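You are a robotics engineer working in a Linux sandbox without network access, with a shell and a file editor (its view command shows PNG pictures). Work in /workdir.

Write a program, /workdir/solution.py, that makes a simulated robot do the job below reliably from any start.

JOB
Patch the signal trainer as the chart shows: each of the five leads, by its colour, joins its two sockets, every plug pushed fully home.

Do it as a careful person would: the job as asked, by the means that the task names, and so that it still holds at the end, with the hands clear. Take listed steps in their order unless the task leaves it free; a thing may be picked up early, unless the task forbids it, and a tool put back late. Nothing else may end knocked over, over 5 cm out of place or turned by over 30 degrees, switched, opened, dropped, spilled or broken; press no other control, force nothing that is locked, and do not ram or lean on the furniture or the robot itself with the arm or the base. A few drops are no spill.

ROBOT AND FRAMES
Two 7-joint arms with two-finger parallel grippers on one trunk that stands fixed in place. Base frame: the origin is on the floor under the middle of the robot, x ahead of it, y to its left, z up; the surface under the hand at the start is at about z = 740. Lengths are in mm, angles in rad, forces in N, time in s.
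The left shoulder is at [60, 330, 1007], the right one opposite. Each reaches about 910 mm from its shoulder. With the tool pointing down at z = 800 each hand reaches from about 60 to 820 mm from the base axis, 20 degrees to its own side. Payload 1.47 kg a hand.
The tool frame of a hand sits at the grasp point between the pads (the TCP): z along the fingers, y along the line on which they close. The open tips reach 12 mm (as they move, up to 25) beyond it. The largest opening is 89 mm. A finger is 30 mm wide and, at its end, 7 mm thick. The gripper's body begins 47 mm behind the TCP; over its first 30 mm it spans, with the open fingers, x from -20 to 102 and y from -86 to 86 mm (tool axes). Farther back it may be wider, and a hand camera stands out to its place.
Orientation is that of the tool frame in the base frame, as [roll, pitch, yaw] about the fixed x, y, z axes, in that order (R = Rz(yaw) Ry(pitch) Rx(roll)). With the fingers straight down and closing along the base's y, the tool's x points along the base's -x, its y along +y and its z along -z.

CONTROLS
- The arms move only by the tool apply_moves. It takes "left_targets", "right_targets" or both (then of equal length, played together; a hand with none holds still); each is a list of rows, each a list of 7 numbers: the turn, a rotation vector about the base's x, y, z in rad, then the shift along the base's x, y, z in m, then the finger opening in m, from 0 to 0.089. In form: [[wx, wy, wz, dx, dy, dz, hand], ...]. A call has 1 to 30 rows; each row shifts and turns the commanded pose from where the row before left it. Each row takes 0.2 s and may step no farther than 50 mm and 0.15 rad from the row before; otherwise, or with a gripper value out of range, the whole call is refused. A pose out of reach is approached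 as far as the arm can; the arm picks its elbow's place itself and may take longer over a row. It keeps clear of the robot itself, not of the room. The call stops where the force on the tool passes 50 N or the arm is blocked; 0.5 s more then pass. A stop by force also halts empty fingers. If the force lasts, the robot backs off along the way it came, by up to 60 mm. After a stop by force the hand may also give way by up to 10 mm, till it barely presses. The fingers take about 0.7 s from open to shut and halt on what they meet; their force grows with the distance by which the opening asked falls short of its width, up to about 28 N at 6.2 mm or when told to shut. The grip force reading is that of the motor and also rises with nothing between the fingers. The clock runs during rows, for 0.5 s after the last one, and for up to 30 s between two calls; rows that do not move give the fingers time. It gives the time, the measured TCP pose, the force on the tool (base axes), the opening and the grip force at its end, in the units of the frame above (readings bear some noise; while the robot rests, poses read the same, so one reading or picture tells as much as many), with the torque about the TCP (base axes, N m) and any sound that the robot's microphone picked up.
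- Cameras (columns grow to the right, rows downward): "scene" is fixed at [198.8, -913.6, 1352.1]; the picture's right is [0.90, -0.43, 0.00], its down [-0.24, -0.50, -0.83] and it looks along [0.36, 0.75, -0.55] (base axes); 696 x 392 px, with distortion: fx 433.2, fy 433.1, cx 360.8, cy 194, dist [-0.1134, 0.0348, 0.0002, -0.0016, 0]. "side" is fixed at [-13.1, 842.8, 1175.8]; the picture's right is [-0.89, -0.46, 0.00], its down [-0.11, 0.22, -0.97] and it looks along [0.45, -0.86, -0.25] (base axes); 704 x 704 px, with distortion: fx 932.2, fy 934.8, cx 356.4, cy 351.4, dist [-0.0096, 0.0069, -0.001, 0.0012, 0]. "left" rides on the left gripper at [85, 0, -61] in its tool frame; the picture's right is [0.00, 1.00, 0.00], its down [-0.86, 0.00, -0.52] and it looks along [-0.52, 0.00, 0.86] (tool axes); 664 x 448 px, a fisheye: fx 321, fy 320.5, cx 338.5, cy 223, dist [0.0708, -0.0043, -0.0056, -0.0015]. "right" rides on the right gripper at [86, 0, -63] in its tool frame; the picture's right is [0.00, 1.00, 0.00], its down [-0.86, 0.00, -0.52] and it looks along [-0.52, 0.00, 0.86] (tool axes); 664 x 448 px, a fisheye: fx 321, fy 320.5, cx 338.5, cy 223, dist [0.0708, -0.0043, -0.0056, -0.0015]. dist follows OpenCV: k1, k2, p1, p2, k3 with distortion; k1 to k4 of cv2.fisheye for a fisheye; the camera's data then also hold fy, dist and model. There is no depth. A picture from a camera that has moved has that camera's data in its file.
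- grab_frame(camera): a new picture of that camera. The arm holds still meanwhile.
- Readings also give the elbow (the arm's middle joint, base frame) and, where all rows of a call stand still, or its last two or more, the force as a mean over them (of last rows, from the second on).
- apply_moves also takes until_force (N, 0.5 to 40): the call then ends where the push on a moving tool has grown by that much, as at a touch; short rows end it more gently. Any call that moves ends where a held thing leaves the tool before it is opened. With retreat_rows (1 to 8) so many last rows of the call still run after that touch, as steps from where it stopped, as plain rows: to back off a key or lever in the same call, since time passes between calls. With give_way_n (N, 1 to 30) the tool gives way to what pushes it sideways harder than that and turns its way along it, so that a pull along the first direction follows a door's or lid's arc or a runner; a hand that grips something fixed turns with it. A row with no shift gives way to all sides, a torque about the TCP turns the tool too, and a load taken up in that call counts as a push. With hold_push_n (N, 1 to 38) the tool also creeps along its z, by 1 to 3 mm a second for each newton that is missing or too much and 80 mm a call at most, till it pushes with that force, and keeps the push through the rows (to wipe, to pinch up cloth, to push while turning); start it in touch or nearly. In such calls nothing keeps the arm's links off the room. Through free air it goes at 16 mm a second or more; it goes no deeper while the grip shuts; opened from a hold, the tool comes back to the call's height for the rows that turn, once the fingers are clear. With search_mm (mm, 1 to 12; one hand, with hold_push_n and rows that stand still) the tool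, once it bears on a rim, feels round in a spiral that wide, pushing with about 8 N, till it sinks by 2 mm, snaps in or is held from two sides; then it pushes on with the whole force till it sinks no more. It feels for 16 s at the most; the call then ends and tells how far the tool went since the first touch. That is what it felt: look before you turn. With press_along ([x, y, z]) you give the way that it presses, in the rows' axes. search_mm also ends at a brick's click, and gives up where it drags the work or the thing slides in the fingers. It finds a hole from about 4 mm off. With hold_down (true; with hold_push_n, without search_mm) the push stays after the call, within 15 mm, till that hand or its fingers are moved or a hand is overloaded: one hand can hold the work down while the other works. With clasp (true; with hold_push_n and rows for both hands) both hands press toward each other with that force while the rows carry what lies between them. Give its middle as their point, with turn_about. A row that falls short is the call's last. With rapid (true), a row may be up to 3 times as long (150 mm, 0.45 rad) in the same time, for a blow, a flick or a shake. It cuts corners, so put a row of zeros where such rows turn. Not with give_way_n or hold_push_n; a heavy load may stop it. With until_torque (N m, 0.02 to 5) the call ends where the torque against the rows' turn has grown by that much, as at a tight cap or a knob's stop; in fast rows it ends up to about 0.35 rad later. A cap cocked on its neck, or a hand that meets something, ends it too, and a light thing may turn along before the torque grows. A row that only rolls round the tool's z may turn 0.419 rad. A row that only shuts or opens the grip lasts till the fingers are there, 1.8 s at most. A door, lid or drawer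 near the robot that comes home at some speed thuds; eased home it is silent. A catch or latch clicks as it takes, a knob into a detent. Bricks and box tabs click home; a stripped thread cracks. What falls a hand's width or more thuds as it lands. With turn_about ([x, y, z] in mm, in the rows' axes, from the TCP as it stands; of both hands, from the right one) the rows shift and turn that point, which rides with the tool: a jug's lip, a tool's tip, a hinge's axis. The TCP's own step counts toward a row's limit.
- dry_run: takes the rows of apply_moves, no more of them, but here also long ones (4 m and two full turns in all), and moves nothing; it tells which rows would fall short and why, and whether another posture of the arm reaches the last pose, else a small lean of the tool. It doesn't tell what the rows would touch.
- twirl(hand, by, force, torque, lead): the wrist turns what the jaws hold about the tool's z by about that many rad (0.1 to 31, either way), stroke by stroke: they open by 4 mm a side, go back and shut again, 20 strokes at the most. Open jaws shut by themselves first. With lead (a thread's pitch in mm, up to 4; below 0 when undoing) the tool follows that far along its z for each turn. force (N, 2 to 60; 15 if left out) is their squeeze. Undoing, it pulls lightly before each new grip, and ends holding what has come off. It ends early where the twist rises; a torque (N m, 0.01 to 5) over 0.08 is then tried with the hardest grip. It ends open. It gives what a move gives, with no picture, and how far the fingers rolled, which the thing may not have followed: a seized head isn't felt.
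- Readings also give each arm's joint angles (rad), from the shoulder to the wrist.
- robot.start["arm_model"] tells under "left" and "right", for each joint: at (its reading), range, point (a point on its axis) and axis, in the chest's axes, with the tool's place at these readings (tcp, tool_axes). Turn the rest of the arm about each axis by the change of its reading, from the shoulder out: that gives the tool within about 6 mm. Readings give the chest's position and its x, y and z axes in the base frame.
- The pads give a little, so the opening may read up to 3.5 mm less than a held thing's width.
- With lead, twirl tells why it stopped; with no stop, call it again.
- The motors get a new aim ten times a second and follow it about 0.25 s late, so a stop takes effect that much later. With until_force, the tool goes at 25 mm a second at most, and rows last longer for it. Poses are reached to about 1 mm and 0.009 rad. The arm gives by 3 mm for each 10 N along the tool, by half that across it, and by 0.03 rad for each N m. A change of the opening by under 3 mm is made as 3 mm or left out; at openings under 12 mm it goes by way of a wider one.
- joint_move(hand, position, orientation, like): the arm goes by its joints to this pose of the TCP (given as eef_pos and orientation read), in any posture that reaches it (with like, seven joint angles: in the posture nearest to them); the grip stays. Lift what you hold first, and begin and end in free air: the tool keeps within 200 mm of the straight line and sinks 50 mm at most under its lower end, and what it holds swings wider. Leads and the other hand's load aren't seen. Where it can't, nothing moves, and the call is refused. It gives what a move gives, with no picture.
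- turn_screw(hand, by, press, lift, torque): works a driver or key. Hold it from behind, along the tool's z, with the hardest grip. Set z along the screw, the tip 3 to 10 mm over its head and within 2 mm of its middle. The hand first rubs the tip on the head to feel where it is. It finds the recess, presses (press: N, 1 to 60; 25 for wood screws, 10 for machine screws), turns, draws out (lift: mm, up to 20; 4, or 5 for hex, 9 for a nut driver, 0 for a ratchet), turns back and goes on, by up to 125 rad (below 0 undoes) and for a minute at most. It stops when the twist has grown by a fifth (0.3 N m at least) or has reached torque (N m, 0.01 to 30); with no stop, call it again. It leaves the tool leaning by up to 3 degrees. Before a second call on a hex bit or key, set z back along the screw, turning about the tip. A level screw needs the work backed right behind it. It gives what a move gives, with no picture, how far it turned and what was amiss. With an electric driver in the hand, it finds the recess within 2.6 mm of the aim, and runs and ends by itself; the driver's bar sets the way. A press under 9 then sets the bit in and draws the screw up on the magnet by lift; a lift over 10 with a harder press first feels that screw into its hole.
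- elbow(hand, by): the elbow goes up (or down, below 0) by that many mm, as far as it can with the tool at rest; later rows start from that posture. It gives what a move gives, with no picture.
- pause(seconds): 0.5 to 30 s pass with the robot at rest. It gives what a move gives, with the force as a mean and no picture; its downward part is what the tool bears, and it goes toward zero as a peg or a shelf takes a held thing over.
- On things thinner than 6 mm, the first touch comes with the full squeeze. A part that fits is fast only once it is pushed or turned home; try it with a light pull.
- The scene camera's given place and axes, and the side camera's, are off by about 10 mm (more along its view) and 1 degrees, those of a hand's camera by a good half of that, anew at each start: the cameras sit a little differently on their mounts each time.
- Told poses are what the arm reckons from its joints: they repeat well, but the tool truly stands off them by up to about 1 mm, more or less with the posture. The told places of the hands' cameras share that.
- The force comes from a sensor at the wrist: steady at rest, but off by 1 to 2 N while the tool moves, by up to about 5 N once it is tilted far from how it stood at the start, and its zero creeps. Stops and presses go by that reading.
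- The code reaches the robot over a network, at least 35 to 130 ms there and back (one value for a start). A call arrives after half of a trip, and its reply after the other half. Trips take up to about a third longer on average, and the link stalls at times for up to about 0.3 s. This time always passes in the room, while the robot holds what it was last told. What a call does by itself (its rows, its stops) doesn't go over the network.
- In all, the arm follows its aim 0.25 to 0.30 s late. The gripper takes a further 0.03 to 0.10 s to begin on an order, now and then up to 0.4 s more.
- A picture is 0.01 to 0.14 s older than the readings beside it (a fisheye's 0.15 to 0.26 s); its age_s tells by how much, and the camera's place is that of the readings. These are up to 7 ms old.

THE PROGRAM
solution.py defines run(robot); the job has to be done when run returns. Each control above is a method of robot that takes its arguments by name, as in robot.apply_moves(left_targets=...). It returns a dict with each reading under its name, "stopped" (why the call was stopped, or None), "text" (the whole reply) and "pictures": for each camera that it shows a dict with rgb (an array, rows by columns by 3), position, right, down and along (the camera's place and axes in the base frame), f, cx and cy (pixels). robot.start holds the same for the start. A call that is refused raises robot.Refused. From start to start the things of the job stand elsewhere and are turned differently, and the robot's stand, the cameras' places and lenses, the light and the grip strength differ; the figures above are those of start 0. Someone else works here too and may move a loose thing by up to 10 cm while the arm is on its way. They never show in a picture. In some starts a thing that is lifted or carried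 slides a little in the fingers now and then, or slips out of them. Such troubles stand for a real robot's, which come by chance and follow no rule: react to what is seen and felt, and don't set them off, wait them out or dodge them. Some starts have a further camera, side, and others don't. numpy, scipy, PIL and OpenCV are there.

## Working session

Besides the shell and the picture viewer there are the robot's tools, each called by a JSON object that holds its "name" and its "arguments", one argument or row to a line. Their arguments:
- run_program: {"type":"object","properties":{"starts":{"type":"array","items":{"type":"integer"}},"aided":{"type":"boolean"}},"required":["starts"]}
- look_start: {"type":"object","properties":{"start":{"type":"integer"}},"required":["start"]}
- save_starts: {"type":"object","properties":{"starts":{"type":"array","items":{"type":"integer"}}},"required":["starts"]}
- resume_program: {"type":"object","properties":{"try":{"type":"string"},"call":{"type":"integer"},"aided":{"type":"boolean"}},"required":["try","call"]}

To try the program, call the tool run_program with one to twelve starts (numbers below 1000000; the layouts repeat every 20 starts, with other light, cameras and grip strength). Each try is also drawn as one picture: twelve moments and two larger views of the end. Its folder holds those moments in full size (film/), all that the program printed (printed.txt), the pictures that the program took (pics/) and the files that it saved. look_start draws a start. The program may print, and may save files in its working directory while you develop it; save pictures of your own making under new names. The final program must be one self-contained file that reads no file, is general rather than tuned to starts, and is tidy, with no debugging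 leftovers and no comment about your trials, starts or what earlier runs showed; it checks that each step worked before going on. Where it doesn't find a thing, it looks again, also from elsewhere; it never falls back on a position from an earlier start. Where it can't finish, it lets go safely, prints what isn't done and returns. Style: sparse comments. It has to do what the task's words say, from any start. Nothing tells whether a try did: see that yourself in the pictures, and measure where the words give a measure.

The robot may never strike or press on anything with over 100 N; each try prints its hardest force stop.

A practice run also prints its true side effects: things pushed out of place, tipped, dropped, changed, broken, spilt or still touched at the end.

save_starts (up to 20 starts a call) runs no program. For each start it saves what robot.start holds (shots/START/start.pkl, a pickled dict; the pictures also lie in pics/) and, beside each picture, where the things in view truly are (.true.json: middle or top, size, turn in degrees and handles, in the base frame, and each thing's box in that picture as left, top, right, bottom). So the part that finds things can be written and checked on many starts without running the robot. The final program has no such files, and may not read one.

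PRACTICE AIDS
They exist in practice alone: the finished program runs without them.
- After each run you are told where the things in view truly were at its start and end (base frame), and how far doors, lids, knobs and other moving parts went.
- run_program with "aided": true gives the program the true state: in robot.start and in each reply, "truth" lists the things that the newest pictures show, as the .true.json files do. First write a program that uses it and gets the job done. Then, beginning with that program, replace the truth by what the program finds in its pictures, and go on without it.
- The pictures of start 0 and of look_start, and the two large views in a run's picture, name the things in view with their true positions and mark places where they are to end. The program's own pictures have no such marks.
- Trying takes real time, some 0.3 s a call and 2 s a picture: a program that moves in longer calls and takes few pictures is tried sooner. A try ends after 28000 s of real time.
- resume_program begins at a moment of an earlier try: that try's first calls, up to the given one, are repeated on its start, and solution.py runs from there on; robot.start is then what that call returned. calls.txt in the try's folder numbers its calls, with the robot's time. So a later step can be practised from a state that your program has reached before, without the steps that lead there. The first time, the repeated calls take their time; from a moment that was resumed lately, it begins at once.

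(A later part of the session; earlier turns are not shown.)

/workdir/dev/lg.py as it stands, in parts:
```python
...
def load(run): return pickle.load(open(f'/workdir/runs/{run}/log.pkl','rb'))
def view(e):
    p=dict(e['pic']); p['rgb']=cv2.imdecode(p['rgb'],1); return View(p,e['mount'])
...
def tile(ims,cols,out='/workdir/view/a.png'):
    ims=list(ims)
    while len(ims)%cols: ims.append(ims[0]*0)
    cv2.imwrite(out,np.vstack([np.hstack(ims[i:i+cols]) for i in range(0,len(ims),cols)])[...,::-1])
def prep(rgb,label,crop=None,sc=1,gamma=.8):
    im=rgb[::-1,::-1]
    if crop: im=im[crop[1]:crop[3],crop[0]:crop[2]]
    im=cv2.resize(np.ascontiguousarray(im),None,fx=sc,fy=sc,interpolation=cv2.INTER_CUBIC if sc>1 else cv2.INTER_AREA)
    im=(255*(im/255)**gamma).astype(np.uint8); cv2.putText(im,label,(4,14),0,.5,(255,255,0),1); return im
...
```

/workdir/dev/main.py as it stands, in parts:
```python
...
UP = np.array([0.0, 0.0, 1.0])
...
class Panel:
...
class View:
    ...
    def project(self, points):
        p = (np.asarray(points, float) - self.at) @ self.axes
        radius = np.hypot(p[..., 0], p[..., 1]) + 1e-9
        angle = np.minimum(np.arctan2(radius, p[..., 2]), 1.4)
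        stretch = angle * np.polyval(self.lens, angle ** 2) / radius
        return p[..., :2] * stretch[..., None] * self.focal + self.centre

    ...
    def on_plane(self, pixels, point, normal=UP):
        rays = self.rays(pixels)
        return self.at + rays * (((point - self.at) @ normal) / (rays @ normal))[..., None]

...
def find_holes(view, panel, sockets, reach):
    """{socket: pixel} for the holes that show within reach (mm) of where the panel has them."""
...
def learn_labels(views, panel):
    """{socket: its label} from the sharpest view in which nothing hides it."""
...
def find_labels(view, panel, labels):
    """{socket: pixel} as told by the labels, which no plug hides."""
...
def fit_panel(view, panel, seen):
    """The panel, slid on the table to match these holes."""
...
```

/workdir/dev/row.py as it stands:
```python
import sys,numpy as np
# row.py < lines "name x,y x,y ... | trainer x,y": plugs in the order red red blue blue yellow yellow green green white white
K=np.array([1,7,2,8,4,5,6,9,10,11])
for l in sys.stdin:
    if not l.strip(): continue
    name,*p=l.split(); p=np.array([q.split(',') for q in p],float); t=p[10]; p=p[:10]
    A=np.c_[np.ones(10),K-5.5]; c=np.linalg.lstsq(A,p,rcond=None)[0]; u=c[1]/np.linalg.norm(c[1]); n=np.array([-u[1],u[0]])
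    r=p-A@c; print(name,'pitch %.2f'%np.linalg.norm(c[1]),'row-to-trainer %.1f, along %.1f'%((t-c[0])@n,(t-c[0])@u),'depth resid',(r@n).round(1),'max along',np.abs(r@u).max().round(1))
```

```bash
cd /workdir/dev; python3 sum.py $(cd ../runs; ls -d 030_*) | grep -vE "s[0-9]+ .*[0-9] take lean4 z767.3 F[0-9]+ snap [-0-9.]+$" | grep -v END | cut -c1-150; python3 row.py <<'E'
316 646,-200 637,-410 644,-235 635,-445 641,-305 640,-340 638,-375 633,-480 632,-515 630,-550 704,-361
281 552,-38 567,-247 554,-73 570,-282 560,-142 562,-177 565,-212 572,-317 575,-352 577,-387 628,-190
282 708,-42 680,-250 703,-77 675,-285 694,-146 689,-181 685,-216 670,-320 666,-354 661,-389 751,-207
284 553,-20 537,-229 551,-55 535,-264 545,-124 543,-159 540,-194 532,-299 530,-334 527,-369 606,-182
285 614,-43 615,-253 614,-78 615,-288 614,-148 614,-183 614,-218 615,-323 615,-358 615,-393 679,-201
287 544,-189 564,-398 547,-223 567,-432 554,-293 557,-328 561,-363 570,-467 574,-502 577,-537 624,-339
288 653,-144 653,-354 653,-179 653,-389 653,-249 653,-284 653,-319 653,-424 653,-459 653,-494 718,-302
289 630,-64 649,-273 634,-99 653,-308 640,-168 643,-203 646,-238 656,-343 659,-378 662,-413 709,-215
290 563,-88 555,-298 561,-123 553,-333 559,-193 557,-228 556,-263 552,-368 550,-403 549,-438 622,-248
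292 603,-93 607,-303 603,-128 608,-337 605,-198 606,-232 606,-268 609,-373 610,-408 610,-443 671,-249
294 606,-94 600,-304 605,-129 599,-339 603,-199 602,-234 601,-269 599,-374 598,-409 597,-444 667,-253
297 537,-105 516,-314 533,-139 513,-348 527,-209 523,-244 520,-279 510,-383 506,-418 503,-453 586,-268
E
```

```text
== 030_start281
p13 c51 s1  red[514.7 -41.8 ]@38/0.87 1 take lean4 z767.3 w17.2 F10 snap -1.0
p25 c115 s1  blue[453.2 -34.4 ]@71/0.96 2 take lean4 z767.3 search F14 snap -0.5
p66 c351 s0 > inspect 0.00 0.00 0.50 0.50 0.00 0.50 0.00 0.00 -0.5 0.00
== 030_start282
p8 c19 s3  red[ 622.3 -417.8 ]@-92/0.92 7 take NSQ lean16 z770.1 w15.7 setdown
p16 c68 s1  red[638.3 -35.6 ]@34/0.87 1 take lean4 z767.3 w17.3 F11 snap -0.5
p52 c258 s1  yellow[468.9 -45.1 ]@70/0.79 4 take lean4 z767.3 w17.3 F17 snap 0.00
p69 c353 s0 > inspect 0.50 0.00 1.00 1.00 0.00 0.50 0.50 0.50 0.50 1.00
== 030_start284
p21 c89 s1  blue[ 398 -371.7 ]@-91/0.95 8 take lean4 z767.3 search F17 snap -0.5
p45 c237 s1  yellow[ 326.7 -392 ]@-91/0.88 5 take lean4 z767.3 search F17 snap 0.50
p68 c376 s0 > inspect -2.5 -2.5 0.50 0.00 -0.5 0.00 0.00 -0.5 -0.5 0.50
== 030_start285
p18 c82 s1  blue[544.5 -74.2 ]@64/0.95 2 take lean4 z769.8 F9 snap 0.00
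p24 c116 s1  red[578.7 23.3 ]@59/0.91 1 take NSQ lean16 z770.1 w16.1 setdown
p26 c134 s1  red[536.8 25.2 ]@60/0.92 1 take lean4 z767.3 search F16 snap 0.00
p38 c204 s1  green[412.8 -60.7 ]@99/0.96 6 take lean4 z767.3 F28 NOSNAP 6.50 take lean4 z805.6 F28 NOSNAP 4.50 take lean4 z805.6 w15.2 F16 snap 0.50
p69 c434 s0 > inspect 0.00 0.50 1.00 1.00 0.50 0.50 0.50 0.50 0.00 1.00
== 030_start287
p67 c360 s0 > inspect -0.5 0.00 1.00 1.00 0.50 0.50 0.50 0.50 0.50 0.00
== 030_start288
p6 c15 s1  red[ 604.5 -423.5 ]@-92/0.96 7 take NSQ lean13 z769.3 w15.6 setdown
p8 c33 s1  red[ 498.8 -361.5 ]@-64/0.93 7 take lean6 z768.1 search F18 snap 0.00
p14 c69 s1  blue[ 503.6 -480.1 ]@-105/0.93 8 take lean4 z767.3 search F17 snap 0.00
p20 c105 s1  blue[ 600.4 -128.8 ]@68/0.96 2 take NSQ lean13 z769.3 w15.6 setdown
p29 c156 s1  red[627.4 -67.5 ]@73/0.97 1 take NSQ turn-90 z773.6 w26.1 setdown
p74 c406 s0 > inspect 0.50 0.50 1.00 1.00 0.50 0.50 0.50 0.50 0.50 0.50
== 030_start289
p36 c177 s1  yellow[475.7 -48.9 ]@58/0.88 4 take lean4 z767.3 search F16 snap 0.50
p54 c279 s1  red[582.9 -55.6 ]@44/0.84 1 take NSQ turn-80 z773.6 w27.6 setdown
p67 c361 s0 > inspect 0.00 0.00 1.00 1.00 0.50 0.50 0.50 0.50 0.50 0.50
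== 030_start290
p14 c51 s1  blue[ 478.7 -325.5 ]@-93/0.89 8 take lean4 z769.8 F15 snap 0.00
p57 c289 s1  red[522.5 -75.4 ]@48/0.92 1 take lean6 z768.1 F14 snap 0.00
p68 c354 s0 > inspect -0.5 -0.5 1.00 1.00 0.50 0.50 0.50 0.50 0.50 0.50
== 030_start292
p6 c15 s1  red[ 580.5 -454.6 ]@-90/0.91 7 take NSQ lean20 z770.8 w15.6 setdown
p14 c66 s1  red[582.3 -82.1 ]@37/0.87 1 AIM-NONE DRAG TAKE-FAIL lean4 z766.2 w3.1
p16 c81 s1  red[ 509.3 -121.8 ]@37/0.91 1 take lean4 z767.3 ENTER-FAIL setdown
p21 c111 s1  red[ 534.5 -147 ]@35/0.91 1 take lean4 z767.3 search F17 snap 0.50
p57 c316 s1  yellow[368.2 -27.4 ]@90/0.87 4 take lean4 z767.3 F28 NOSNAP 5.00 take lean4 z805.6 w15.2 F28 NOSNAP 3.50 take lean4 z805.6 w15.2 F18 snap
p76 c478 s0 > inspect 0.50 0.00 2.00 1.50 0.50 1.00 1.00 1.00 1.00 1.00
== 030_start294
p65 c358 s0 > inspect 0.00 0.00 1.00 1.00 0.00 0.50 0.50 0.50 0.50 1.00
== 030_start297
p6 c15 s1  blue[ 437.4 -496.9 ]@-83/0.92 8 take lean4 z767.3 search F15 snap 0.00
p12 c50 s1  red[ 447.4 -384.8 ]@-92/0.93 7 take lean4 z769.8 F14 snap 0.00
p30 c147 s1  green[ 358.8 -466.1 ]@-91/0.96 9 take lean4 z767.3 search F16 snap 0.00
p48 c255 s1  yellow[319.1 -68.3 ]@62/0.90 4 take lean4 z767.3 search F15 snap 1.00
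p65 c357 s0 > inspect 0.00 0.00 1.50 1.00 0.50 1.00 0.50 0.50 0.50 1.00
== 030_start316
p12 c48 s1  blue[ 636.8 -187 ]@56/0.86 2 AIM-NONE DRAG TAKE-FAIL lean4 z766.2 w0.4
p14 c62 s1  blue[ 636.8 -187.1 ]@55/0.88 2 AIM-NONE DRAG TAKE-FAIL lean4 z766.2 w2.4
p16 c77 s1  blue[ 576.6 -238.5 ]@31/0.91 2 take lean4 z769.8 F18 snap 0.00
p52 c290 s1  yellow[ 419.1 -144 ]@82/0.92 4 take lean4 z767.3 search F15 snap 1.00
p64 c359 s1  white[ 413.5 -278.5 ]@101/0.99 10 take lean4 z767.3 search F16 snap 6.50 take lean4 z805.6 F27 NOSNAP 5.50 take lean4 z805.6 F27 NOSNAP 2
p71 c462 s0 > inspect 2.00 1.50 2.50 2.00 1.50 0.50 2.00 4.50 1.50 3.00 1.50
316 pitch 35.04 row-to-trainer 65.2, along 0.6 depth resid [ 0.1  0.5 -0.3  0.1 -0.2  0.4 -0.1 -0.4  0.2 -0.2] max along 0.0
281 pitch 35.00 row-to-trainer 64.8, along -0.1 depth resid [ 0.  -0.2 -0.5  0.3  0.5 -0.1  0.4 -0.2  0.2 -0.3] max along 0.4
282 pitch 35.00 row-to-trainer 64.7, along 0.1 depth resid [ 0.   0.1 -0.2 -0.1  0.1 -0.2  0.5 -0.4  0.2 -0.1] max along 0.4
284 pitch 35.00 row-to-trainer 64.8, along 0.4 depth resid [-0.1 -0.5  0.5  0.1 -0.3  0.3 -0.1 -0.2  0.4  0. ] max along 0.4
285 pitch 35.00 row-to-trainer 64.6, along 0.7 depth resid [ 0.2  0.4  0.1  0.3 -0.2 -0.3 -0.5  0.1  0.  -0.1] max along 0.0
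287 pitch 34.98 row-to-trainer 65.5, along -0.1 depth resid [ 0.   0.1 -0.2 -0.1  0.1 -0.2  0.5 -0.4  0.2 -0.1] max along 0.5
288 pitch 35.00 row-to-trainer 65.0, along 0.5 depth resid [0. 0. 0. 0. 0. 0. 0. 0. 0. 0.] max along 0.0
289 pitch 35.05 row-to-trainer 64.6, along 0.1 depth resid [-0.4 -0.4  0.4  0.4  0.2 -0.  -0.2  0.2  0.  -0.2] max along 0.4
290 pitch 35.03 row-to-trainer 65.4, along -0.1 depth resid [ 0.2  0.5 -0.4 -0.1  0.3 -0.3  0.1  0.2 -0.4  0. ] max along 0.0
292 pitch 35.00 row-to-trainer 64.9, along 0.1 depth resid [ 0.4 -0.2 -0.4  0.   0.1  0.3 -0.5  0.2  0.5 -0.3] max along 0.8
294 pitch 35.01 row-to-trainer 65.3, along -0.2 depth resid [ 0.3 -0.4  0.2 -0.5 -0.  -0.2 -0.3  0.4  0.3  0.2] max along 0.0
297 pitch 34.98 row-to-trainer 64.8, along 0.4 depth resid [ 0.3 -0.4 -0.4 -0.1  0.4 -0.2  0.2  0.3 -0.3  0.1] max along 0.5
```

```bash
cd /workdir/dev; f(){ sed -n "/#$2 /,/#$3 /p" ../runs/$1/log.txt | sed -E 's/^ +//; s/J \[[^]]*\]//; s/ r n/ n/' | grep -v "^>" | cut -c1-125; }; f 030_start285 216 285 | head -100
```

```text
#216 t415 n5 [ 562.1 -217.7  885.3] F [-0.1  0.2  0. ] w 14.3  {'until_force': 6} 
#217 PIC 40 line_up
#218 t419 n5 [ 562.4 -218.2  806.7] F [-0.2 -0.5  0.2] w 14.3  {'until_force': 6} 
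#219 PIC 41 line_up
< track_panel = [2, 10, 11, 0, 3, 4, 6] [ 622.9 -200.7  785.3] 0.37  
#220 t421 n4 [ 577.1 -219.2  807.5] F [-0.2 -0.1  0.2] w 14.3  {'until_force': 6} 
#221 PIC 42 line_up
< track_panel = [2, 3, 9, 10, 11, 4, 5, 6] [ 623.2 -200.4  785.3] 0.24  
#222 t422 n2 [ 581.9 -217.8  806.8] F [-0.5  0.   0.2] w 14.3   
#223 t423 n2 [ 581.8 -217.8  806.8] F [-0.4  0.   0.3] w 14.3   
#224 t424 n2 [ 581.7 -217.8  807.7] F [-0.5 -0.3  0.3] w 14.3   
< line_up = True  
#225 t426 n8 [ 588.8 -218.2  805.8] F [-4.8 -0.8 -2. ] w 14.3  {'until_force': 7} 
< enter = True  
#226 t428 n5 [ 594.2 -218.2  806.3] F [-14.9  -1.6   3.1] w 14.3   
#227 t429 n7 [ 594.8 -219.6  806.4] F [-13.4  -0.9   2.5] w 14.3   
#228 t430 n7 [ 594.9 -219.7  806.4] F [-13.9  -1.2   1. ] w 14.3   
#229 t430 n7 [ 594.9 -219.7  806.4] F [-14.1  -1.2   1.1] w 14.3   
#230 t431 n7 [ 595.  -219.6  806.5] F [-17.2  -2.5   2.6] w 14.3   
#231 t432 n7 [ 595.  -219.4  806.5] F [-16.3  -2.    1. ] w 14.3   
#232 t433 n7 [ 595.2 -219.3  806.8] F [-16.9  -1.8   0.1] w 14.3   
#233 t434 n7 [ 595.3 -219.3  806.8] F [-16.8  -2.    0. ] w 14.3   
#234 t435 n7 [ 595.3 -219.3  806.8] F [-18.9  -2.    0.7] w 14.3   
#235 t436 n7 [ 595.3 -219.3  806.8] F [-20.   -3.2   1.2] w 14.3   
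#236 t437 n7 [ 595.7 -219.2  806.9] F [-21.4  -3.    1.9] w 14.3   
#237 t438 n7 [ 595.8 -219.3  807. ] F [-22.4  -2.7   1. ] w 14.3   
#238 t439 n7 [ 595.8 -219.3  807. ] F [-22.4  -2.5   1.2] w 14.3   
#239 t440 n7 [ 595.9 -219.4  807. ] F [-24.2  -2.7   2.1] w 14.3   
#240 t441 n7 [ 595.9 -219.4  807. ] F [-23.3  -2.5   0. ] w 14.3   
#241 t442 n7 [ 596.  -219.4  807.1] F [-25.3  -2.6   0.8] w 14.7   
#242 t443 n7 [ 596.1 -219.4  807.2] F [-27.6  -2.3   1.8] w 14.7   
#243 t444 n2 [ 595.7 -219.2  807.1] F [-6.6 -5.8 -4.2] w 14.7   
< push_home = None False 
#244 t446 n3 [ 595.8 -219.3  807.3] F [-0.4 -0.1  0.3] w 23.5   
#245 t450 n2 [ 596.4 -222.   889.8] F [-0.1 -0.2  0.4] w 23.5  {'until_force': 6} 
#246 t450 n2 [ 595.7 -221.9  890. ] F [ 0.  -0.2  0.3] w 23.5   
#247 PIC 43 secure
< track_panel = [0, 2, 3, 4, 5, 6, 8, 9, 10, 11] [ 623.1 -200.7  785.3] 0.36  
< standing_proud 6 = 6.50  
#248 t452 n4 [ 589.8 -218.4  884.2] F [-0.2 -0.3  0.4] w 23.5   
#249 t455 n3 [ 593.2 -218.   822.2] F [-0.2 -0.2  0.4] w 23.5  {'until_force': 6} 
#250 t456 n1 [ 593.4 -218.2  821.1] F [-0.1 -0.1  0.3] w 23.5  {'until_force': 6} 
#251 t458 n8 [ 594.5 -218.5  805.9] F [-0.2  0.1  0.4] w 23.5  {'until_force': 2.5} 
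#252 t460 n3 [ 594.7 -218.9  806.1] F [-0.1 -0.7  0.8] w 14.7   
< take = True Grip(sq=True,turn=0,lean=4,w=24.0,z=805.6,held=[-8.   0.  20.5]) 
#253 t461 n3 [ 595.  -218.9  806.3] F [-7.2 -1.5  4.1] w 14.7   
#254 t462 n3 [ 595.8 -218.8  806.5] F [-9.3 -1.2  5. ] w 14.7   
#255 t463 n7 [ 596.4 -220.1  806.4] F [-8.8 -2.1  2.4] w 14.7   
#256 t464 n7 [ 596.6 -219.7  806.7] F [-12.1  -2.3   2.9] w 14.7   
#257 t465 n7 [ 596.6 -219.9  806.7] F [-13.   -1.6   2.9] w 14.7   
#258 t466 n7 [ 596.8 -219.7  806.8] F [-12.7  -2.1   1.6] w 14.7   
#259 t466 n7 [ 597.2 -219.9  806.7] F [-14.1  -2.3   2.4] w 14.7   
#260 t467 n7 [ 597.3 -219.6  806.9] F [-13.8  -1.8   0.9] w 14.7   
#261 t468 n7 [ 597.3 -219.6  806.9] F [-13.8  -2.    1. ] w 14.7   
#262 t469 n7 [ 597.2 -219.4  806.9] F [-16.   -2.    1.6] w 14.7   
#263 t470 n7 [ 597.4 -219.5  807. ] F [-15.9  -3.3   0.7] w 14.7   
#264 t471 n7 [ 597.4 -219.4  807. ] F [-18.   -3.    1.3] w 14.7   
#265 t472 n7 [ 597.5 -219.5  807. ] F [-19.   -2.8   0.5] w 14.7   
#266 t473 n7 [ 597.5 -219.5  807. ] F [-19.2  -2.6   0.3] w 14.7   
#267 t474 n7 [ 597.6 -219.4  807.1] F [-20.7  -2.7   1.3] w 14.7   
#268 t475 n7 [ 597.7 -219.4  807.1] F [-21.   -2.6   1.3] w 14.7   
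#269 t476 n7 [ 597.9 -219.3  807.1] F [-22.   -2.4   0.5] w 14.7   
#270 t477 n7 [ 598.  -219.5  807.2] F [-24.2  -2.6   1.4] w 14.7   
#271 t478 n7 [ 598.1 -219.5  807.2] F [-25.4  -3.8   1.9] w 14.7   
#272 t479 n7 [ 598.1 -219.5  807.2] F [-25.4  -2.2   0.5] w 14.7   
#273 t480 n7 [ 598.3 -219.5  807.2] F [-28.3  -3.2   1.9] w 14.7   
#274 t481 n2 [ 597.9 -219.2  807. ] F [-8.6 -9.5 -1. ] w 15.2   
< push_home = None False 
#275 t482 n3 [ 597.9 -219.4  807. ] F [-0.1 -0.5  0.6] w 23.5   
#276 t486 n2 [ 599.5 -221.7  889.8] F [-0.1 -0.3  0.6] w 23.5  {'until_force': 6} 
#277 t487 n2 [ 599.4 -221.4  889.2] F [-0.1 -0.3  0.5] w 23.5   
#278 PIC 44 secure
< track_panel = [0, 2, 3, 4, 5, 6, 7, 8, 9, 10, 11] [ 623.3 -200.6  785.3] 0.39  
< standing_proud 6 = 4.50  
#279 t488 n4 [ 591.3 -218.4  885.3] F [-0.1 -0.3  0.7] w 23.5   
#280 t492 n3 [ 594.8 -218.1  821.3] F [-0.1 -0.1  0.7] w 23.5  {'until_force': 6} 
#281 t493 n1 [ 596.1 -218.6  821.7] F [-0.4 -0.3  0.7] w 23.5  {'until_force': 6} 
#282 t495 n8 [ 596.6 -218.5  805.4] F [-0.1 -0.1  0.8] w 23.5  {'until_force': 2.5} 
#283 t496 n3 [ 596.6 -218.5  805.8] F [-0.4 -0.3  1.1] w 15.2   
< take = True Grip(sq=True,turn=0,lean=4,w=24.0,z=805.6,held=[-8.3  0.  20. ]) 
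#284 t497 n2 [ 596.7 -218.4  805.9] F [-3.5 -1.1  2.4] w 15.2   
#285 t498 n3 [ 596.8 -218.6  805.6] F [-7.5 -0.7  3.7] w 15.2   
```

```bash
cd /workdir/dev; python3 lg.py 3 1 170,60,500,330 030_start316:68,69,70,74,75,76
```

```text
(no output)
```

View /workdir/view/a.png

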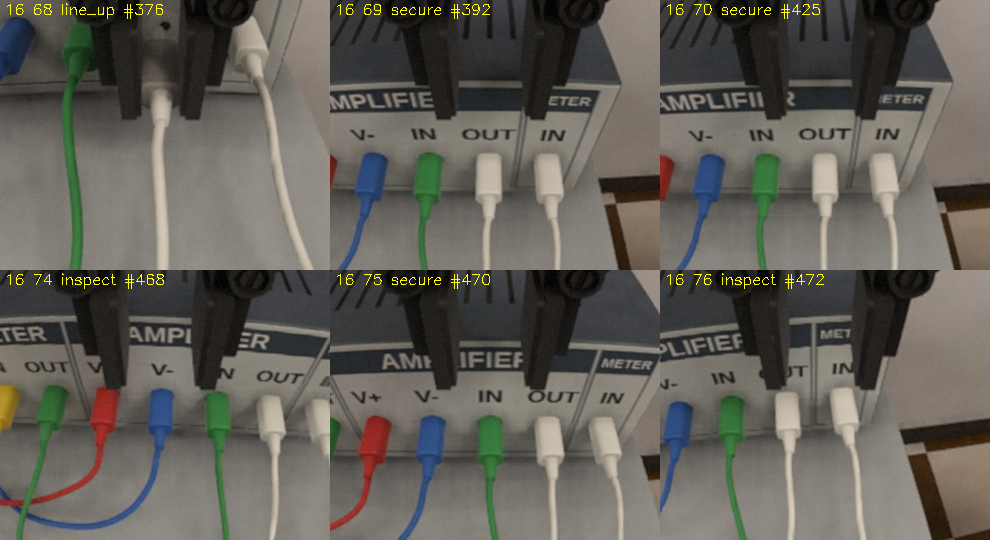

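```bash
cd /workdir/dev; grep -nE "track_panel|standing_proud|push_home =|calibrate|fit_mount" ../runs/030_start316/log.txt | sed -E 's/ +/ /g' | cut -c1-130 | (head -12; echo ...; tail -42)
```

```text
2: > calibrate 
6: #5 PIC 1 calibrate
8: #7 PIC 2 calibrate
10: #9 PIC 3 calibrate
12: #11 PIC 4 calibrate
14: #13 PIC 5 calibrate
15: < fit_mount = 0.32 
16: < fit_mount = 0.34 
17: < calibrate = True [ 645. -356.7 785.3] -3.30 [ 2.6 2.6 -3.3] 
21: < track_panel = [0, 1, 5, 8, 9, 10, 11, 4] [ 643.3 -355.8 785.3] -3.25 
47: < track_panel = [3, 4, 2, 5, 6, 8, 9, 10, 11] [ 645.9 -356.3 785.3] -3.48 
50: < track_panel = [4, 5, 11, 2, 3, 6, 7, 8, 10] [ 645.9 -356.3 785.3] -3.48 
...
2.95 
720: < standing_proud 10 = 5.50 
757: < push_home = None False 
762: < track_panel = [4, 5, 6, 7, 8, 9, 10, 11, 3] [ 651.1 -356. 785.3] -2.64 
763: < standing_proud 10 = 2.50 
770: < track_panel = [1, 3, 4, 5, 6] [ 649.3 -357.7 785.3] -3.07 
771: < standing_proud 1 = 2.00 
772: < standing_proud 2 = 1.50 
775: < track_panel = [0, 1, 2, 7, 8, 9, 10, 3] [ 650.5 -356.9 785.3] -2.74 
776: < standing_proud 4 = 2.50 
777: < standing_proud 5 = 2.00 
778: < standing_proud 6 = 1.50 
781: < track_panel = [1, 2, 3, 4, 5, 6, 10, 11] [ 650.7 -355.7 785.3] -2.61 
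782: < standing_proud 7 = 0.50 
783: < standing_proud 8 = 2.00 
784: < standing_proud 9 = 4.50 
788: < track_panel = [3, 4, 5, 6, 7, 9, 11] [ 650.6 -355.6 785.3] -2.67 
789: < standing_proud 9 = 1.50 
793: < track_panel = [5, 6, 7, 8, 9, 3] [ 651.6 -355.6 785.3] -2.36 
794: < standing_proud 10 = 3.00 
795: < standing_proud 11 = 1.50 
```

```bash
cd /workdir/dev; grep -E "track_panel|standing_proud|push_home =|PIC" ../runs/030_start316/log.txt | sed -E 's/ +/ /g' | cut -c1-130 | sed -n '/PIC 58/,/PIC 72/p'; f(){ sed -n "/#$2 /,/#$3 /p" ../runs/$1/log.txt | sed -E 's/^ +//; s/J \[[^]]*\]//; s/ r n/ n/' | grep "^#" | cut -c1-95; }; f 030_start316 377 425
```

```text
 #325 PIC 58 survey
 < track_panel = [0, 1, 5, 8, 9, 10, 11] [ 644.4 -355.4 785.3] -3.32 
 #328 PIC 59 aim
 #337 PIC 60 line_up
 #339 PIC 61 line_up
 < track_panel = [6, 7, 11] [ 646. -355.1 785.3] -3.53 
 #341 PIC 62 line_up
 < track_panel = [7, 8, 11, 10] [ 646.7 -354.9 785.3] -3.56 
 < push_home = None True 
 #357 PIC 63 secure
 < track_panel = [5, 6, 7, 8, 9, 11, 10] [ 645.4 -354.7 785.3] -3.30 
 < standing_proud 11 = 0.50 
 #359 PIC 64 survey
 < track_panel = [0, 1, 2, 3, 6, 10, 11] [ 642.6 -355.5 785.3] -3.13 
 #363 PIC 65 aim
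 #372 PIC 66 line_up
 #374 PIC 67 line_up
 < track_panel = [5, 6] [ 650.3 -354.3 785.3] -3.07 
 #376 PIC 68 line_up
 < track_panel = [6, 7, 10] [ 652.6 -353.1 785.3] -3.46 
 < push_home = None True 
 #392 PIC 69 secure
 < track_panel = [4, 5, 6, 7, 8, 10, 11, 3] [ 649.2 -354.4 785.3] -3.24 
 < standing_proud 10 = 6.50 
 < push_home = None False 
 #425 PIC 70 secure
 < track_panel = [4, 5, 6, 7, 8, 10, 3] [ 649.8 -354.6 785.3] -2.95 
 < standing_proud 10 = 5.50 
 < push_home = None False 
 #462 PIC 71 secure
 < track_panel = [4, 5, 6, 7, 8, 9, 10, 11, 3] [ 651.1 -356. 785.3] -2.64 
 < standing_proud 10 = 2.50 
 #464 PIC 72 inspect
#377 t759 n2 [ 601.2 -508.7  805.8] F [-3.1  0.8  0.9] w 14.4   
#378 t760 n2 [ 601.3 -508.6  805.9] F [-4.1  0.3  0.6] w 14.4   
#379 t761 n2 [ 601.3 -508.5  805.9] F [-5.4 -0.2  0.8] w 14.4   
#380 t762 n8 [ 601.5 -508.3  805.9] F [-2.2 -0.2  0.5] w 14.4  {'until_force': 7} stopped in ro
#381 t769 n3 [ 615.2 -512.9  807.2] F [-6.7  0.9  0.4] w 14.4  {'hold_push_n': 9, 'search_mm': 
#382 t770 n3 [ 615.3 -513.   807.3] F [-8.1  1.4  2.6] w 14.4   
#383 t772 n3 [ 616.1 -512.9  807.3] F [-11.5   1.7   3.5] w 14.4   
#384 t773 n3 [ 617.8 -513.1  807.5] F [-11.1   1.7   1.9] w 14.4   
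#385 t774 n3 [ 619.7 -512.8  807.3] F [-10.9   1.7   1.7] w 14.4   heard: snap
#386 t775 n3 [ 620.  -512.7  807.3] F [-12.7   1.6   2.3] w 14.4   
#387 t777 n3 [ 620.1 -512.7  807.3] F [-16.1   2.2   2.1] w 14.4   
#388 t778 n2 [ 620.  -512.8  807.1] F [-9.5  1.5  2.4] w 14.4   
#389 t779 n3 [ 619.9 -512.8  807.1] F [-0.5  0.2  0.5] w 24.4   
#390 t783 n2 [ 621.5 -513.   885.6] F [-0.1  0.3  0.4] w 24.4  {'until_force': 6} 
#391 t784 n2 [ 621.5 -512.9  885.3] F [-0.1  0.2  0.4] w 24.4   
#392 PIC 69 secure
#393 t786 n3 [ 606.9 -510.4  885.7] F [-0.4  0.2  0.6] w 24.4   
#394 t789 n3 [ 610.  -509.6  820.8] F [-0.2  0.4  0.8] w 24.4  {'until_force': 6} 
#395 t790 n1 [ 610.8 -510.5  822.1] F [-0.2  0.3  0.7] w 24.4  {'until_force': 6} 
#396 t792 n8 [ 611.4 -510.3  808.7] F [-0.4 -0.5  0.3] w 24.4  {'until_force': 2.5} stopped in 
#397 t793 n2 [ 610.7 -509.1  810.2] F [-0.1  0.3  0.5] w 24.4   
#398 t794 n3 [ 610.4 -511.7  810.1] F [-0.8 -1.8  0.7] w 14.4   
#399 t795 n3 [ 610.5 -511.7  810.2] F [-7.8 -0.4  2.9] w 14.4   
#400 t797 n3 [ 610.6 -511.8  810.3] F [-10.6   0.1   2.5] w 14.4   
#401 t799 n7 [ 611.1 -512.1  810. ] F [-14.    1.4   3.1] w 14.4   
#402 t801 n7 [ 611.3 -512.2  810. ] F [-13.7   0.8   2.1] w 14.4   
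#403 t803 n7 [ 611.5 -512.2  810. ] F [-15.3   1.4   2.4] w 14.4   
#404 t805 n7 [ 611.6 -512.3  810.2] F [-14.5   0.9   1.2] w 14.4   
#405 t807 n7 [ 611.8 -512.5  810.1] F [-17.    1.7   2.1] w 14.4   
#406 t809 n7 [ 612.  -512.5  810.1] F [-16.2   1.5   0.8] w 14.4   
#407 t811 n7 [ 612.4 -512.1  810. ] F [-17.7   1.3   1.2] w 14.4   
#408 t813 n7 [ 612.7 -512.2  810. ] F [-19.6   1.9   1.8] w 14.4   
#409 t815 n7 [ 612.8 -512.4  810. ] F [-20.7   2.    2.1] w 14.4   
#410 t817 n7 [ 612.9 -512.7  809.9] F [-20.4   2.    0.8] w 14.4   
#411 t819 n7 [ 613.2 -512.6  809.9] F [-20.9   1.6   0.9] w 14.4   
#412 t821 n7 [ 613.6 -512.3  809.8] F [-22.    1.8   1.2] w 14.4   
#413 t823 n7 [ 613.9 -512.5  809.8] F [-23.5   2.7   1.7] w 14.4   
#414 t825 n7 [ 614.2 -512.4  809.8] F [-23.1   1.9   0.4] w 14.4   
#415 t827 n7 [ 614.4 -512.4  809.8] F [-24.2   1.5   0.7] w 14.4   
#416 t829 n7 [ 614.7 -512.3  809.7] F [-24.4   1.2   0.6] w 14.4   
#417 t831 n7 [ 615.3 -512.4  809.9] F [-24.5   1.3   0.7] w 14.4   
#418 t833 n7 [ 615.9 -512.7  809.8] F [-25.3   1.4   0.8] w 14.4   
#419 t835 n7 [ 616.4 -513.   809.8] F [-25.7   2.1   1.1] w 14.4   
#420 t837 n7 [ 616.7 -513.1  809.8] F [-27.    2.5   1.7] w 14.4   
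#421 t838 n2 [ 616.1 -512.9  809.3] F [-7.1 -1.8 -0.7] w 14.4   
#422 t840 n3 [ 616.1 -513.   809.3] F [-0.6  0.2  0.6] w 24.4   
#423 t843 n2 [ 616.8 -509.8  887.4] F [-0.4  0.3  0.4] w 24.4  {'until_force': 6} 
#424 t844 n2 [ 616.8 -509.6  887.4] F [-0.4  0.3  0.4] w 24.4   
#425 PIC 70 secure
```

```bash
cd /workdir/dev; cat > t_tr.py <<'E'
from lg import *
run='030_start316'; L=load(run)
cal=[e for e in L if e['tag']=='calibrate'][-5:]; m=L[-1]['mount']; P0=Panel(*L[6]['panel'])
vs=[]
for e in cal: e=dict(e,mount=m); vs.append(view(e))
labels=learn_labels(vs,P0); print(list(labels))
ims=[]
for i in (61,62,63,64,67,68,69,70,71):
    e=L[i]; v=view(e)
    for name,P in (('log',Panel(*e['panel'])),('true',Panel([645.6,-355.8,785.3],np.radians(-3.2)))):
        s=find_labels(v,P,labels); off={k:((v.on_plane(p,P.sockets[k],P.inward)-P.sockets[k])@np.array([P.left,UP]).T) for k,p in s.items()}
        Q=fit_panel(v,P,s); h=find_holes(v,Q,set(range(12))-e['filled'],2.5 if len(s)>=3 else 4)
        print(i,name,P.middle[:2],'->',Q.middle[:2],round(np.degrees(Q.yaw),2),' '.join(f'{k}:{o[0]:.1f},{o[1]:.1f}' for k,o in off.items()),'holes',list(h))
    im=v.rgb.copy()
    for k,p in enumerate(v.project(P.sockets)): cv2.circle(im,tuple(int(round(c)) for c in p),2,(255,0,255),-1)
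    if i in (62,67,68,69): ims.append(prep(im,str(i)))
tile(ims,2)
E
python3 t_tr.py; sed -n '/#363 /,/#377 /p' ../runs/030_start316/log.txt | grep "#" | sed -E 's/^ +//' | cut -c1-130
```

```text
[0, 1, 2, 3, 4, 5, 6, 7, 8, 9, 10, 11]
61 log [ 644.4 -355.4] -> [ 645.1 -355.9] -3.02 6:-1.4,0.4 7:-1.4,0.6 holes [11]
61 true [ 645.6 -355.8] -> [ 645.4 -355.5] -2.94 6:0.4,-0.4 7:0.4,0.2 holes [11]
62 log [ 646.  -355.1] -> [ 646.5 -355. ] -3.37 7:-0.4,0.4 8:-0.4,0.4 holes [11, 10]
62 true [ 645.6 -355.8] -> [ 646.6 -354.8] -3.47 7:0.4,0.6 8:0.6,0.2 holes [11, 10]
63 log [ 646.7 -354.9] -> [ 645.6 -354.6] -3.28 5:3.2,-1.8 6:2.0,-1.6 7:1.2,-0.8 8:1.0,-1.0 9:0.4,-0.6 11:0.0,-0.6 holes [10]
63 true [ 645.6 -355.8] -> [ 645.4 -354.7] -3.22 5:1.8,-0.6 6:1.6,-0.4 7:1.2,-0.0 8:1.4,-0.4 9:1.2,-0.4 11:1.0,-0.6 holes [10]
64 log [ 645.4 -354.7] -> [ 643.  -355.4] -3.09 0:2.7,-5.5 1:2.5,-5.7 2:0.5,-5.5 3:-0.3,-4.5 6:-1.4,-4.7 10:-2.4,-2.9 11:-2.7,-3.7 holes [10, 3]
64 true [ 645.6 -355.8] -> [ 643.  -355.4] -3.09 0:3.7,-5.3 1:3.5,-5.5 2:1.5,-5.5 3:0.7,-4.7 6:-0.4,-5.3 10:-1.6,-3.7 11:-2.5,-4.7 holes [10, 3]
67 log [ 642.6 -355.5] -> [ 650.3 -354.3] -3.07 5:-6.6,4.2 6:-5.2,3.8 holes [10]
67 true [ 645.6 -355.8] -> [ 651.3 -353.5] -2.93 5:-3.2,3.0 6:-2.4,2.8 holes [10]
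68 log [ 650.3 -354.3] -> [ 652.1 -352.5] -1.85 6:0.2,1.4 7:-0.4,1.6 holes []
68 true [ 645.6 -355.8] -> [ 650.7 -353.7] -2.01 6:-2.8,3.4 7:-2.4,3.6 holes [10]
69 log [ 652.6 -353.1] -> [ 649.8 -353.8] -3.38 4:6.6,-4.0 5:5.4,-4.4 6:3.4,-4.4 7:1.6,-3.6 8:-0.0,-4.0 10:-3.2,-3.2 11:-4.6,-4.6 holes [3]
69 true [ 645.6 -355.8] -> [ 648.7 -355.2] -3.36 4:-3.6,5.2 5:-3.4,4.6 6:-2.4,4.6 7:-2.2,5.2 8:-1.2,4.6 10:0.2,4.6 11:0.6,2.8 holes [3]
70 log [ 649.2 -354.4] -> [ 649.7 -355. ] -3.02 4:0.4,1.2 5:-0.4,0.6 6:-0.6,0.8 7:-1.4,1.4 8:-1.4,0.8 10:-1.8,1.6 holes [3]
70 true [ 645.6 -355.8] -> [ 649.2 -355.3] -3.06 4:-4.4,5.4 5:-4.2,5.0 6:-3.4,5.2 7:-2.8,5.6 10:0.0,5.6 holes [3]
71 log [ 649.8 -354.6] -> [ 651.  -356.4] -2.79 4:-1.6,2.2 5:-2.2,1.8 6:-2.4,2.0 7:-2.6,2.6 8:-2.6,2.2 9:-2.4,2.2 10:-2.2,3.4 11:-2.2,2.4 holes [3]
71 true [ 645.6 -355.8] -> [ 650.4 -356.7] -2.87 4:-7.6,7.2 5:-7.4,7.2 6:-6.2,7.4 7:-5.6,8.4 8:-4.0,7.8 10:-0.4,9.4 11:1.2,8.4 holes [3]
#363 PIC 65 aim
#364 t725 r n3 [ 420.6 -293.6  884.6] F [-0.1  0.3  0.5] w 24.4 J [-1.  1.  1.]  
#365 t730 r n4 [ 419.  -288.7  783.3] F [-0.1  0.5  0.6] w 24.4 J [-1.6  1.8  1.1] {'until_force': 6} 
#366 t731 r n1 [ 418.3 -288.1  783.3] F [-0.1  0.4  0.3] w 24.4 J [-1.6  1.8  1.1] {'until_force': 6} 
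#367 t733 r n8 [ 419.3 -286.3  766.9] F [-0.1  0.4  0.5] w 24.4 J [-1.8  2.   1. ] {'until_force': 2.5} 
#368 t734 r n3 [ 419.2 -286.2  767. ] F [-0.1  0.4  1. ] w 14.4 J [-1.8  2.   1. ]  
#369 t738 r n2 [ 420.3 -290.5  830.2] F [-0.1  0.3  0.4] w 14.4 J [-1.1  1.2  1. ] {'until_force': 6} 
#370 t740 r n2 [ 418.9 -317.3  885.4] F [-0.2  0.4  0.3] w 14.4 J [-1.   1.   0.9] {'until_force': 6} 
#371 t752 r n16 [ 573.6 -509.   884.6] F [-0.3  0.4  0.5] w 14.4 J [-2.5  1.9  2.4] {'until_force': 6} 
#372 PIC 66 line_up
#373 t756 r n5 [ 574.1 -509.2  806. ] F [-0.1  0.3  0.5] w 14.4 J [-2.6  2.1  2.3] {'until_force': 6} 
#374 PIC 67 line_up
#375 t758 r n4 [ 596.8 -509.3  806. ] F [-0.2  0.3  0.5] w 14.4 J [-2.6  2.1  2.3] {'until_force': 6} 
#376 PIC 68 line_up
#377 t759 r n2 [ 601.2 -508.7  805.8] F [-3.1  0.8  0.9] w 14.4 J [-2.6  2.1  2.3]  
```

View /workdir/view/a.png

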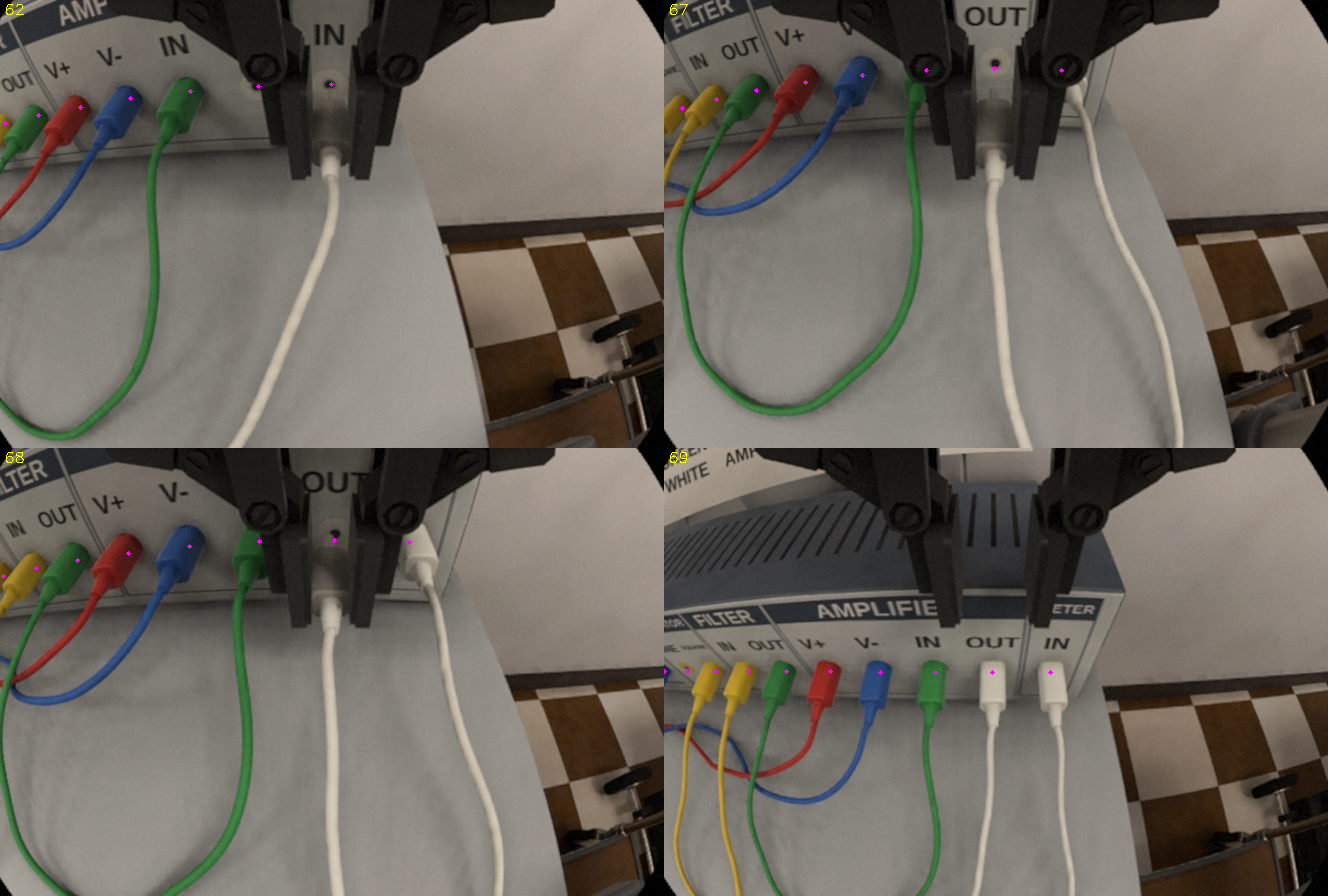

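```bash
cd /workdir/dev; cat > t_wind.py <<'E'
import re,glob,numpy as np
rows=[];unw=[]
for f in sorted(glob.glob('../runs/0(28|29|30)_*/log.txt'.replace('0(28|29|30)','0[23][890]'))):
    if '/020' in f: continue
    T=open(f).read().split('\n'); cal=None; J=None
    for i,l in enumerate(T):
        m=re.search(r'#\d+ t\d+ r n(\d+) \[([^\]]*)\].* J \[([^\]]*)\]',l)
        if m:
            Jp=J; J=np.array(m[3].split(),float)
            if m[1]=='0': unw.append((Jp,J))
        if '< survey' in l or '< calibrate' in l: Js=J
        if '> line_up' in l: tp=[]
        m=re.search(r'< track_panel = \[([^\]]*)\] \[([^\]]*)\] (\S+)',l)
        if m and 'tp' in dir(): tp.append((m[1],np.array(m[2].split(),float)))
        if '> enter' in l: Je=J; last=tp[-1]; srch=False; tp=[]
        if 'search_mm' in l: srch=True
        m=re.search(r'standing_proud (\d+) = (\S+)',l)
        if m and 'Je' in dir() and Je is not None:
            rows.append((f[8:20],int(m[1]),max(abs(Js[:2])),max(abs(Je[:2])),srch,float(m[2]) if m[2]!='None' else np.nan,np.linalg.norm((last[1]-tp[-1][1])[:2]),len(last[0].split(',')))); Je=None
A=np.array([r[1:] for r in rows],float); print(len(A))
for lo,hi in ((0,.5),(.5,.8),(.8,1.1),(1.1,1.4),(1.4,1.8),(1.8,2.2),(2.2,4)):
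    s=A[(A[:,2]>=lo)&(A[:,2]<hi)]
    if len(s): print(lo,hi,len(s),'search %.2f'%s[:,3].mean(),'proud med %.1f max %.1f'%(np.nanmedian(s[:,4]),np.nanmax(s[:,4])),'jump med %.1f max %.1f'%(np.median(s[:,5]),s[:,5].max()),'survey wind med',np.median(s[:,1]))
print([ (r[0],r[1],r[2],r[3],r[4],r[5]) for r in rows if r[3]>1.8 or r[5]>2])
print(len(unw),[(tuple(a[:2].tolist()),tuple(b[:2].tolist())) for a,b in unw[:40:3]])
for k in (1,2,4,5,6,7,8,9,10,11): s=A[A[:,0]==k]; print(k,'search %.2f'%s[:,3].mean(),'wind',np.median(s[:,2]),s[:,2].max(),'nseen',s[:,6].min(),np.median(s[:,6]))
E
python3 t_wind.py
```

```text
319
0 0.5 58 search 0.07 proud med 0.0 max 1.5 jump med 0.4 max 2.7 survey wind med 0.35
0.5 0.8 58 search 0.10 proud med 0.0 max 10.0 jump med 0.3 max 3.9 survey wind med 0.5
0.8 1.1 56 search 0.14 proud med 0.0 max 1.5 jump med 0.3 max 6.0 survey wind med 0.6499999999999999
1.1 1.4 32 search 0.12 proud med 0.0 max 1.0 jump med 0.3 max 1.3 survey wind med 0.6499999999999999
1.4 1.8 22 search 0.05 proud med 0.5 max 1.5 jump med 0.4 max 1.5 survey wind med 0.4
1.8 2.2 52 search 0.10 proud med 0.0 max 2.0 jump med 0.4 max 4.6 survey wind med 0.4
2.2 4 41 search 0.10 proud med 0.5 max 6.5 jump med 0.4 max 3.6 survey wind med 0.6
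[('028_start260', 6, np.float64(0.3), np.float64(1.9), False, 0.0), ('028_start260', 5, np.float64(0.4), np.float64(2.1), True, 0.0), ('028_start260', 11, np.float64(0.1), np.float64(1.9), False, 0.5), ('028_start261', 2, np.float64(1.1), np.float64(2.3), False, -0.5), ('028_start261', 4, np.float64(0.1), np.float64(2.5), False, 1.0), ('028_start263', 10, np.float64(0.9), np.float64(2.0), False, 1.0), ('028_start264', 2, np.float64(0.7), np.float64(2.3), False, -0.5), ('028_start264', 4, np.float64(0.4), np.float64(2.6), False, 1.0), ('028_start264', 11, np.float64(0.4), np.float64(2.1), False, 0.0), ('028_start266', 6, np.float64(1.1), np.float64(2.4), False, -0.5), ('028_start266', 10, np.float64(0.2), np.float64(2.1), False, 0.0), ('028_start269', 5, np.float64(0.9), np.float64(2.4), True, 1.0), ('028_start269', 10, np.float64(1.2), np.float64(2.2), False, 1.0), ('028_start271', 10, np.float64(1.1), np.float64(2.2), False, 0.0), ('028_start271', 1, np.float64(0.4), np.float64(0.5), True, 10.0), ('028_start273', 1, np.float64(0.5), np.float64(2.9), False, -1.0), ('028_start273', 2, np.float64(0.9), np.float64(2.4), False, 0.0), ('028_start273', 4, np.float64(0.7), np.float64(2.5), False, 0.0), ('028_start273', 10, np.float64(0.4), np.float64(2.0), False, 0.0), ('028_start276', 6, np.float64(1.0), np.float64(2.1), False, 0.0), ('028_start276', 5, np.float64(0.5), np.float64(2.2), False, 1.0), ('028_start278', 10, np.float64(0.5), np.float64(2.0), False, 2.0), ('028_start279', 1, np.float64(0.3), np.float64(2.7), False, 0.0), ('028_start279', 9, np.float64(1.1), np.float64(1.9), False, 0.0), ('028_start279', 4, np.float64(0.2), np.float64(2.5), False, 0.5), ('029_start280', 7, np.float64(0.1), np.float64(1.9), False, -0.5), ('029_start280', 5, np.float64(0.4), np.float64(2.0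), False, 0.0), ('029_start280', 6, np.float64(0.6), np.float64(1.9), False, 0.0), ('029_start280', 11, np.float64(0.4), np.float64(1.9), False, -0.5), ('029_start283', 11, np.float64(0.9), np.float64(2.0), False, 0.5), ('029_start286', 2, np.float64(1.2), np.float64(2.4), False, 0.0), ('029_start286', 11, np.float64(0.7), np.float64(1.9), False, 1.0), ('029_start286', 10, np.float64(0.1), np.float64(2.1), False, 0.5), ('029_start291', 10, np.float64(1.2), np.float64(2.1), False, 1.5), ('029_start293', 9, np.float64(0.7), np.float64(2.0), True, -0.5), ('029_start293', 10, np.float64(0.3), np.float64(2.0), False, 0.5), ('029_start293', 2, np.float64(1.1), np.float64(2.3), False, -0.5), ('029_start296', 6, np.float64(1.0), np.float64(2.1), False, 0.0), ('029_start296', 5, np.float64(0.5), np.float64(2.2), False, 0.5), ('029_start298', 8, np.float64(0.6), np.float64(2.0), False, -0.5), ('029_start298', 10, np.float64(0.5), np.float64(2.1), False, 0.5), ('029_start298', 1, np.float64(1.1), np.float64(2.4), False, -0.5), ('029_start299', 9, np.float64(0.3), np.float64(1.9), False, 0.5), ('029_start299', 4, np.float64(0.4), np.float64(2.4), False, 1.5), ('030_start281', 2, np.float64(1.2), np.float64(2.3), True, -0.5), ('030_start281', 4, np.float64(0.2), np.float64(2.5), False, 0.5), ('030_start282', 5, np.float64(1.1), np.float64(2.5), False, 0.5), ('030_start284', 2, np.float64(0.7), np.float64(2.4), False, -1.0), ('030_start284', 6, np.float64(0.7), np.float64(2.2), False, -0.5), ('030_start284', 4, np.float64(0.4), np.float64(2.6), False, 0.5), ('030_start284', 10, np.float64(0.4), np.float64(1.9), False, -0.5), ('030_start285', 6, np.float64(1.0), np.float64(2.8), False, 6.5), ('030_start285', 10, np.float64(1.2), np.float64(2.0), False, 0.0), ('030_start287', 4, np.float64(0.5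), np.float64(2.1), False, 0.5), ('030_start288', 5, np.float64(0.7), np.float64(2.2), False, 0.5), ('030_start288', 11, np.float64(0.9), np.float64(1.9), False, 0.0), ('030_start289', 5, np.float64(0.9), np.float64(2.4), False, 0.5), ('030_start289', 10, np.float64(1.2), np.float64(2.2), False, 1.0), ('030_start290', 8, np.float64(0.6), np.float64(2.0), False, 0.0), ('030_start290', 6, np.float64(0.3), np.float64(2.0), False, 0.0), ('030_start290', 2, np.float64(0.2), np.float64(2.5), False, 0.0), ('030_start292', 5, np.float64(0.6), np.float64(2.2), False, 1.0), ('030_start292', 4, np.float64(0.5), np.float64(2.8), False, 5.0), ('030_start294', 2, np.float64(1.0), np.float64(2.4), False, -0.5), ('030_start294', 5, np.float64(0.6), np.float64(2.2), False, 0.5), ('030_start294', 4, np.float64(0.5), np.float64(2.6), False, 1.0), ('030_start294', 10, np.float64(0.5), np.float64(2.2), False, 0.5), ('030_start297', 2, np.float64(0.4), np.float64(2.2), False, 0.0), ('030_start297', 1, np.float64(0.2), np.float64(2.6), False, 0.0), ('030_start297', 9, np.float64(0.3), np.float64(1.9), True, 0.0), ('030_start297', 4, np.float64(0.4), np.float64(2.3), True, 1.0), ('030_start316', 6, np.float64(1.0), np.float64(2.1), False, 0.5), ('030_start316', 5, np.float64(0.5), np.float64(2.2), False, 0.5), ('030_start316', 10, np.float64(0.5), np.float64(2.6), True, 6.5)]
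154 [((1.7, -1.3), (0.4, -0.3)), ((-1.5, 1.3), (-0.3, 0.4)), ((1.7, -1.3), (0.4, -0.3)), ((-1.4, 1.3), (-0.1, 0.4)), ((-2.2, 2.1), (0.8, -0.7)), ((-0.8, 1.4), (-0.4, 0.6)), ((-1.3, 1.8), (0.2, 0.2)), ((2.5, -2.1), (0.2, 0.1)), ((-0.9, 1.4), (0.1, 0.2)), ((-0.8, 1.4), (0.0, 0.2)), ((2.0, -1.4), (0.4, -0.1)), ((-1.1, 1.4), (-0.3, 0.6)), ((-1.2, 1.5), (-0.2, 0.1)), ((2.0, -1.9), (-0.2, 0.1))]
1 search 0.22 wind 0.9 2.9 nseen 4.0 6.0
2 search 0.10 wind 1.1 2.5 nseen 4.0 6.0
4 search 0.12 wind 1.1 2.8 nseen 4.0 7.0
5 search 0.16 wind 0.8 2.5 nseen 5.0 9.0
6 search 0.03 wind 1.7 2.8 nseen 4.0 8.0
7 search 0.12 wind 0.4 1.9 nseen 7.0 9.5
8 search 0.09 wind 0.75 2.0 nseen 5.0 8.0
9 search 0.12 wind 0.8 2.0 nseen 5.0 6.0
10 search 0.03 wind 1.35 2.6 nseen 1.0 3.0
11 search 0.00 wind 1.7 2.1 nseen 2.0 3.0
```

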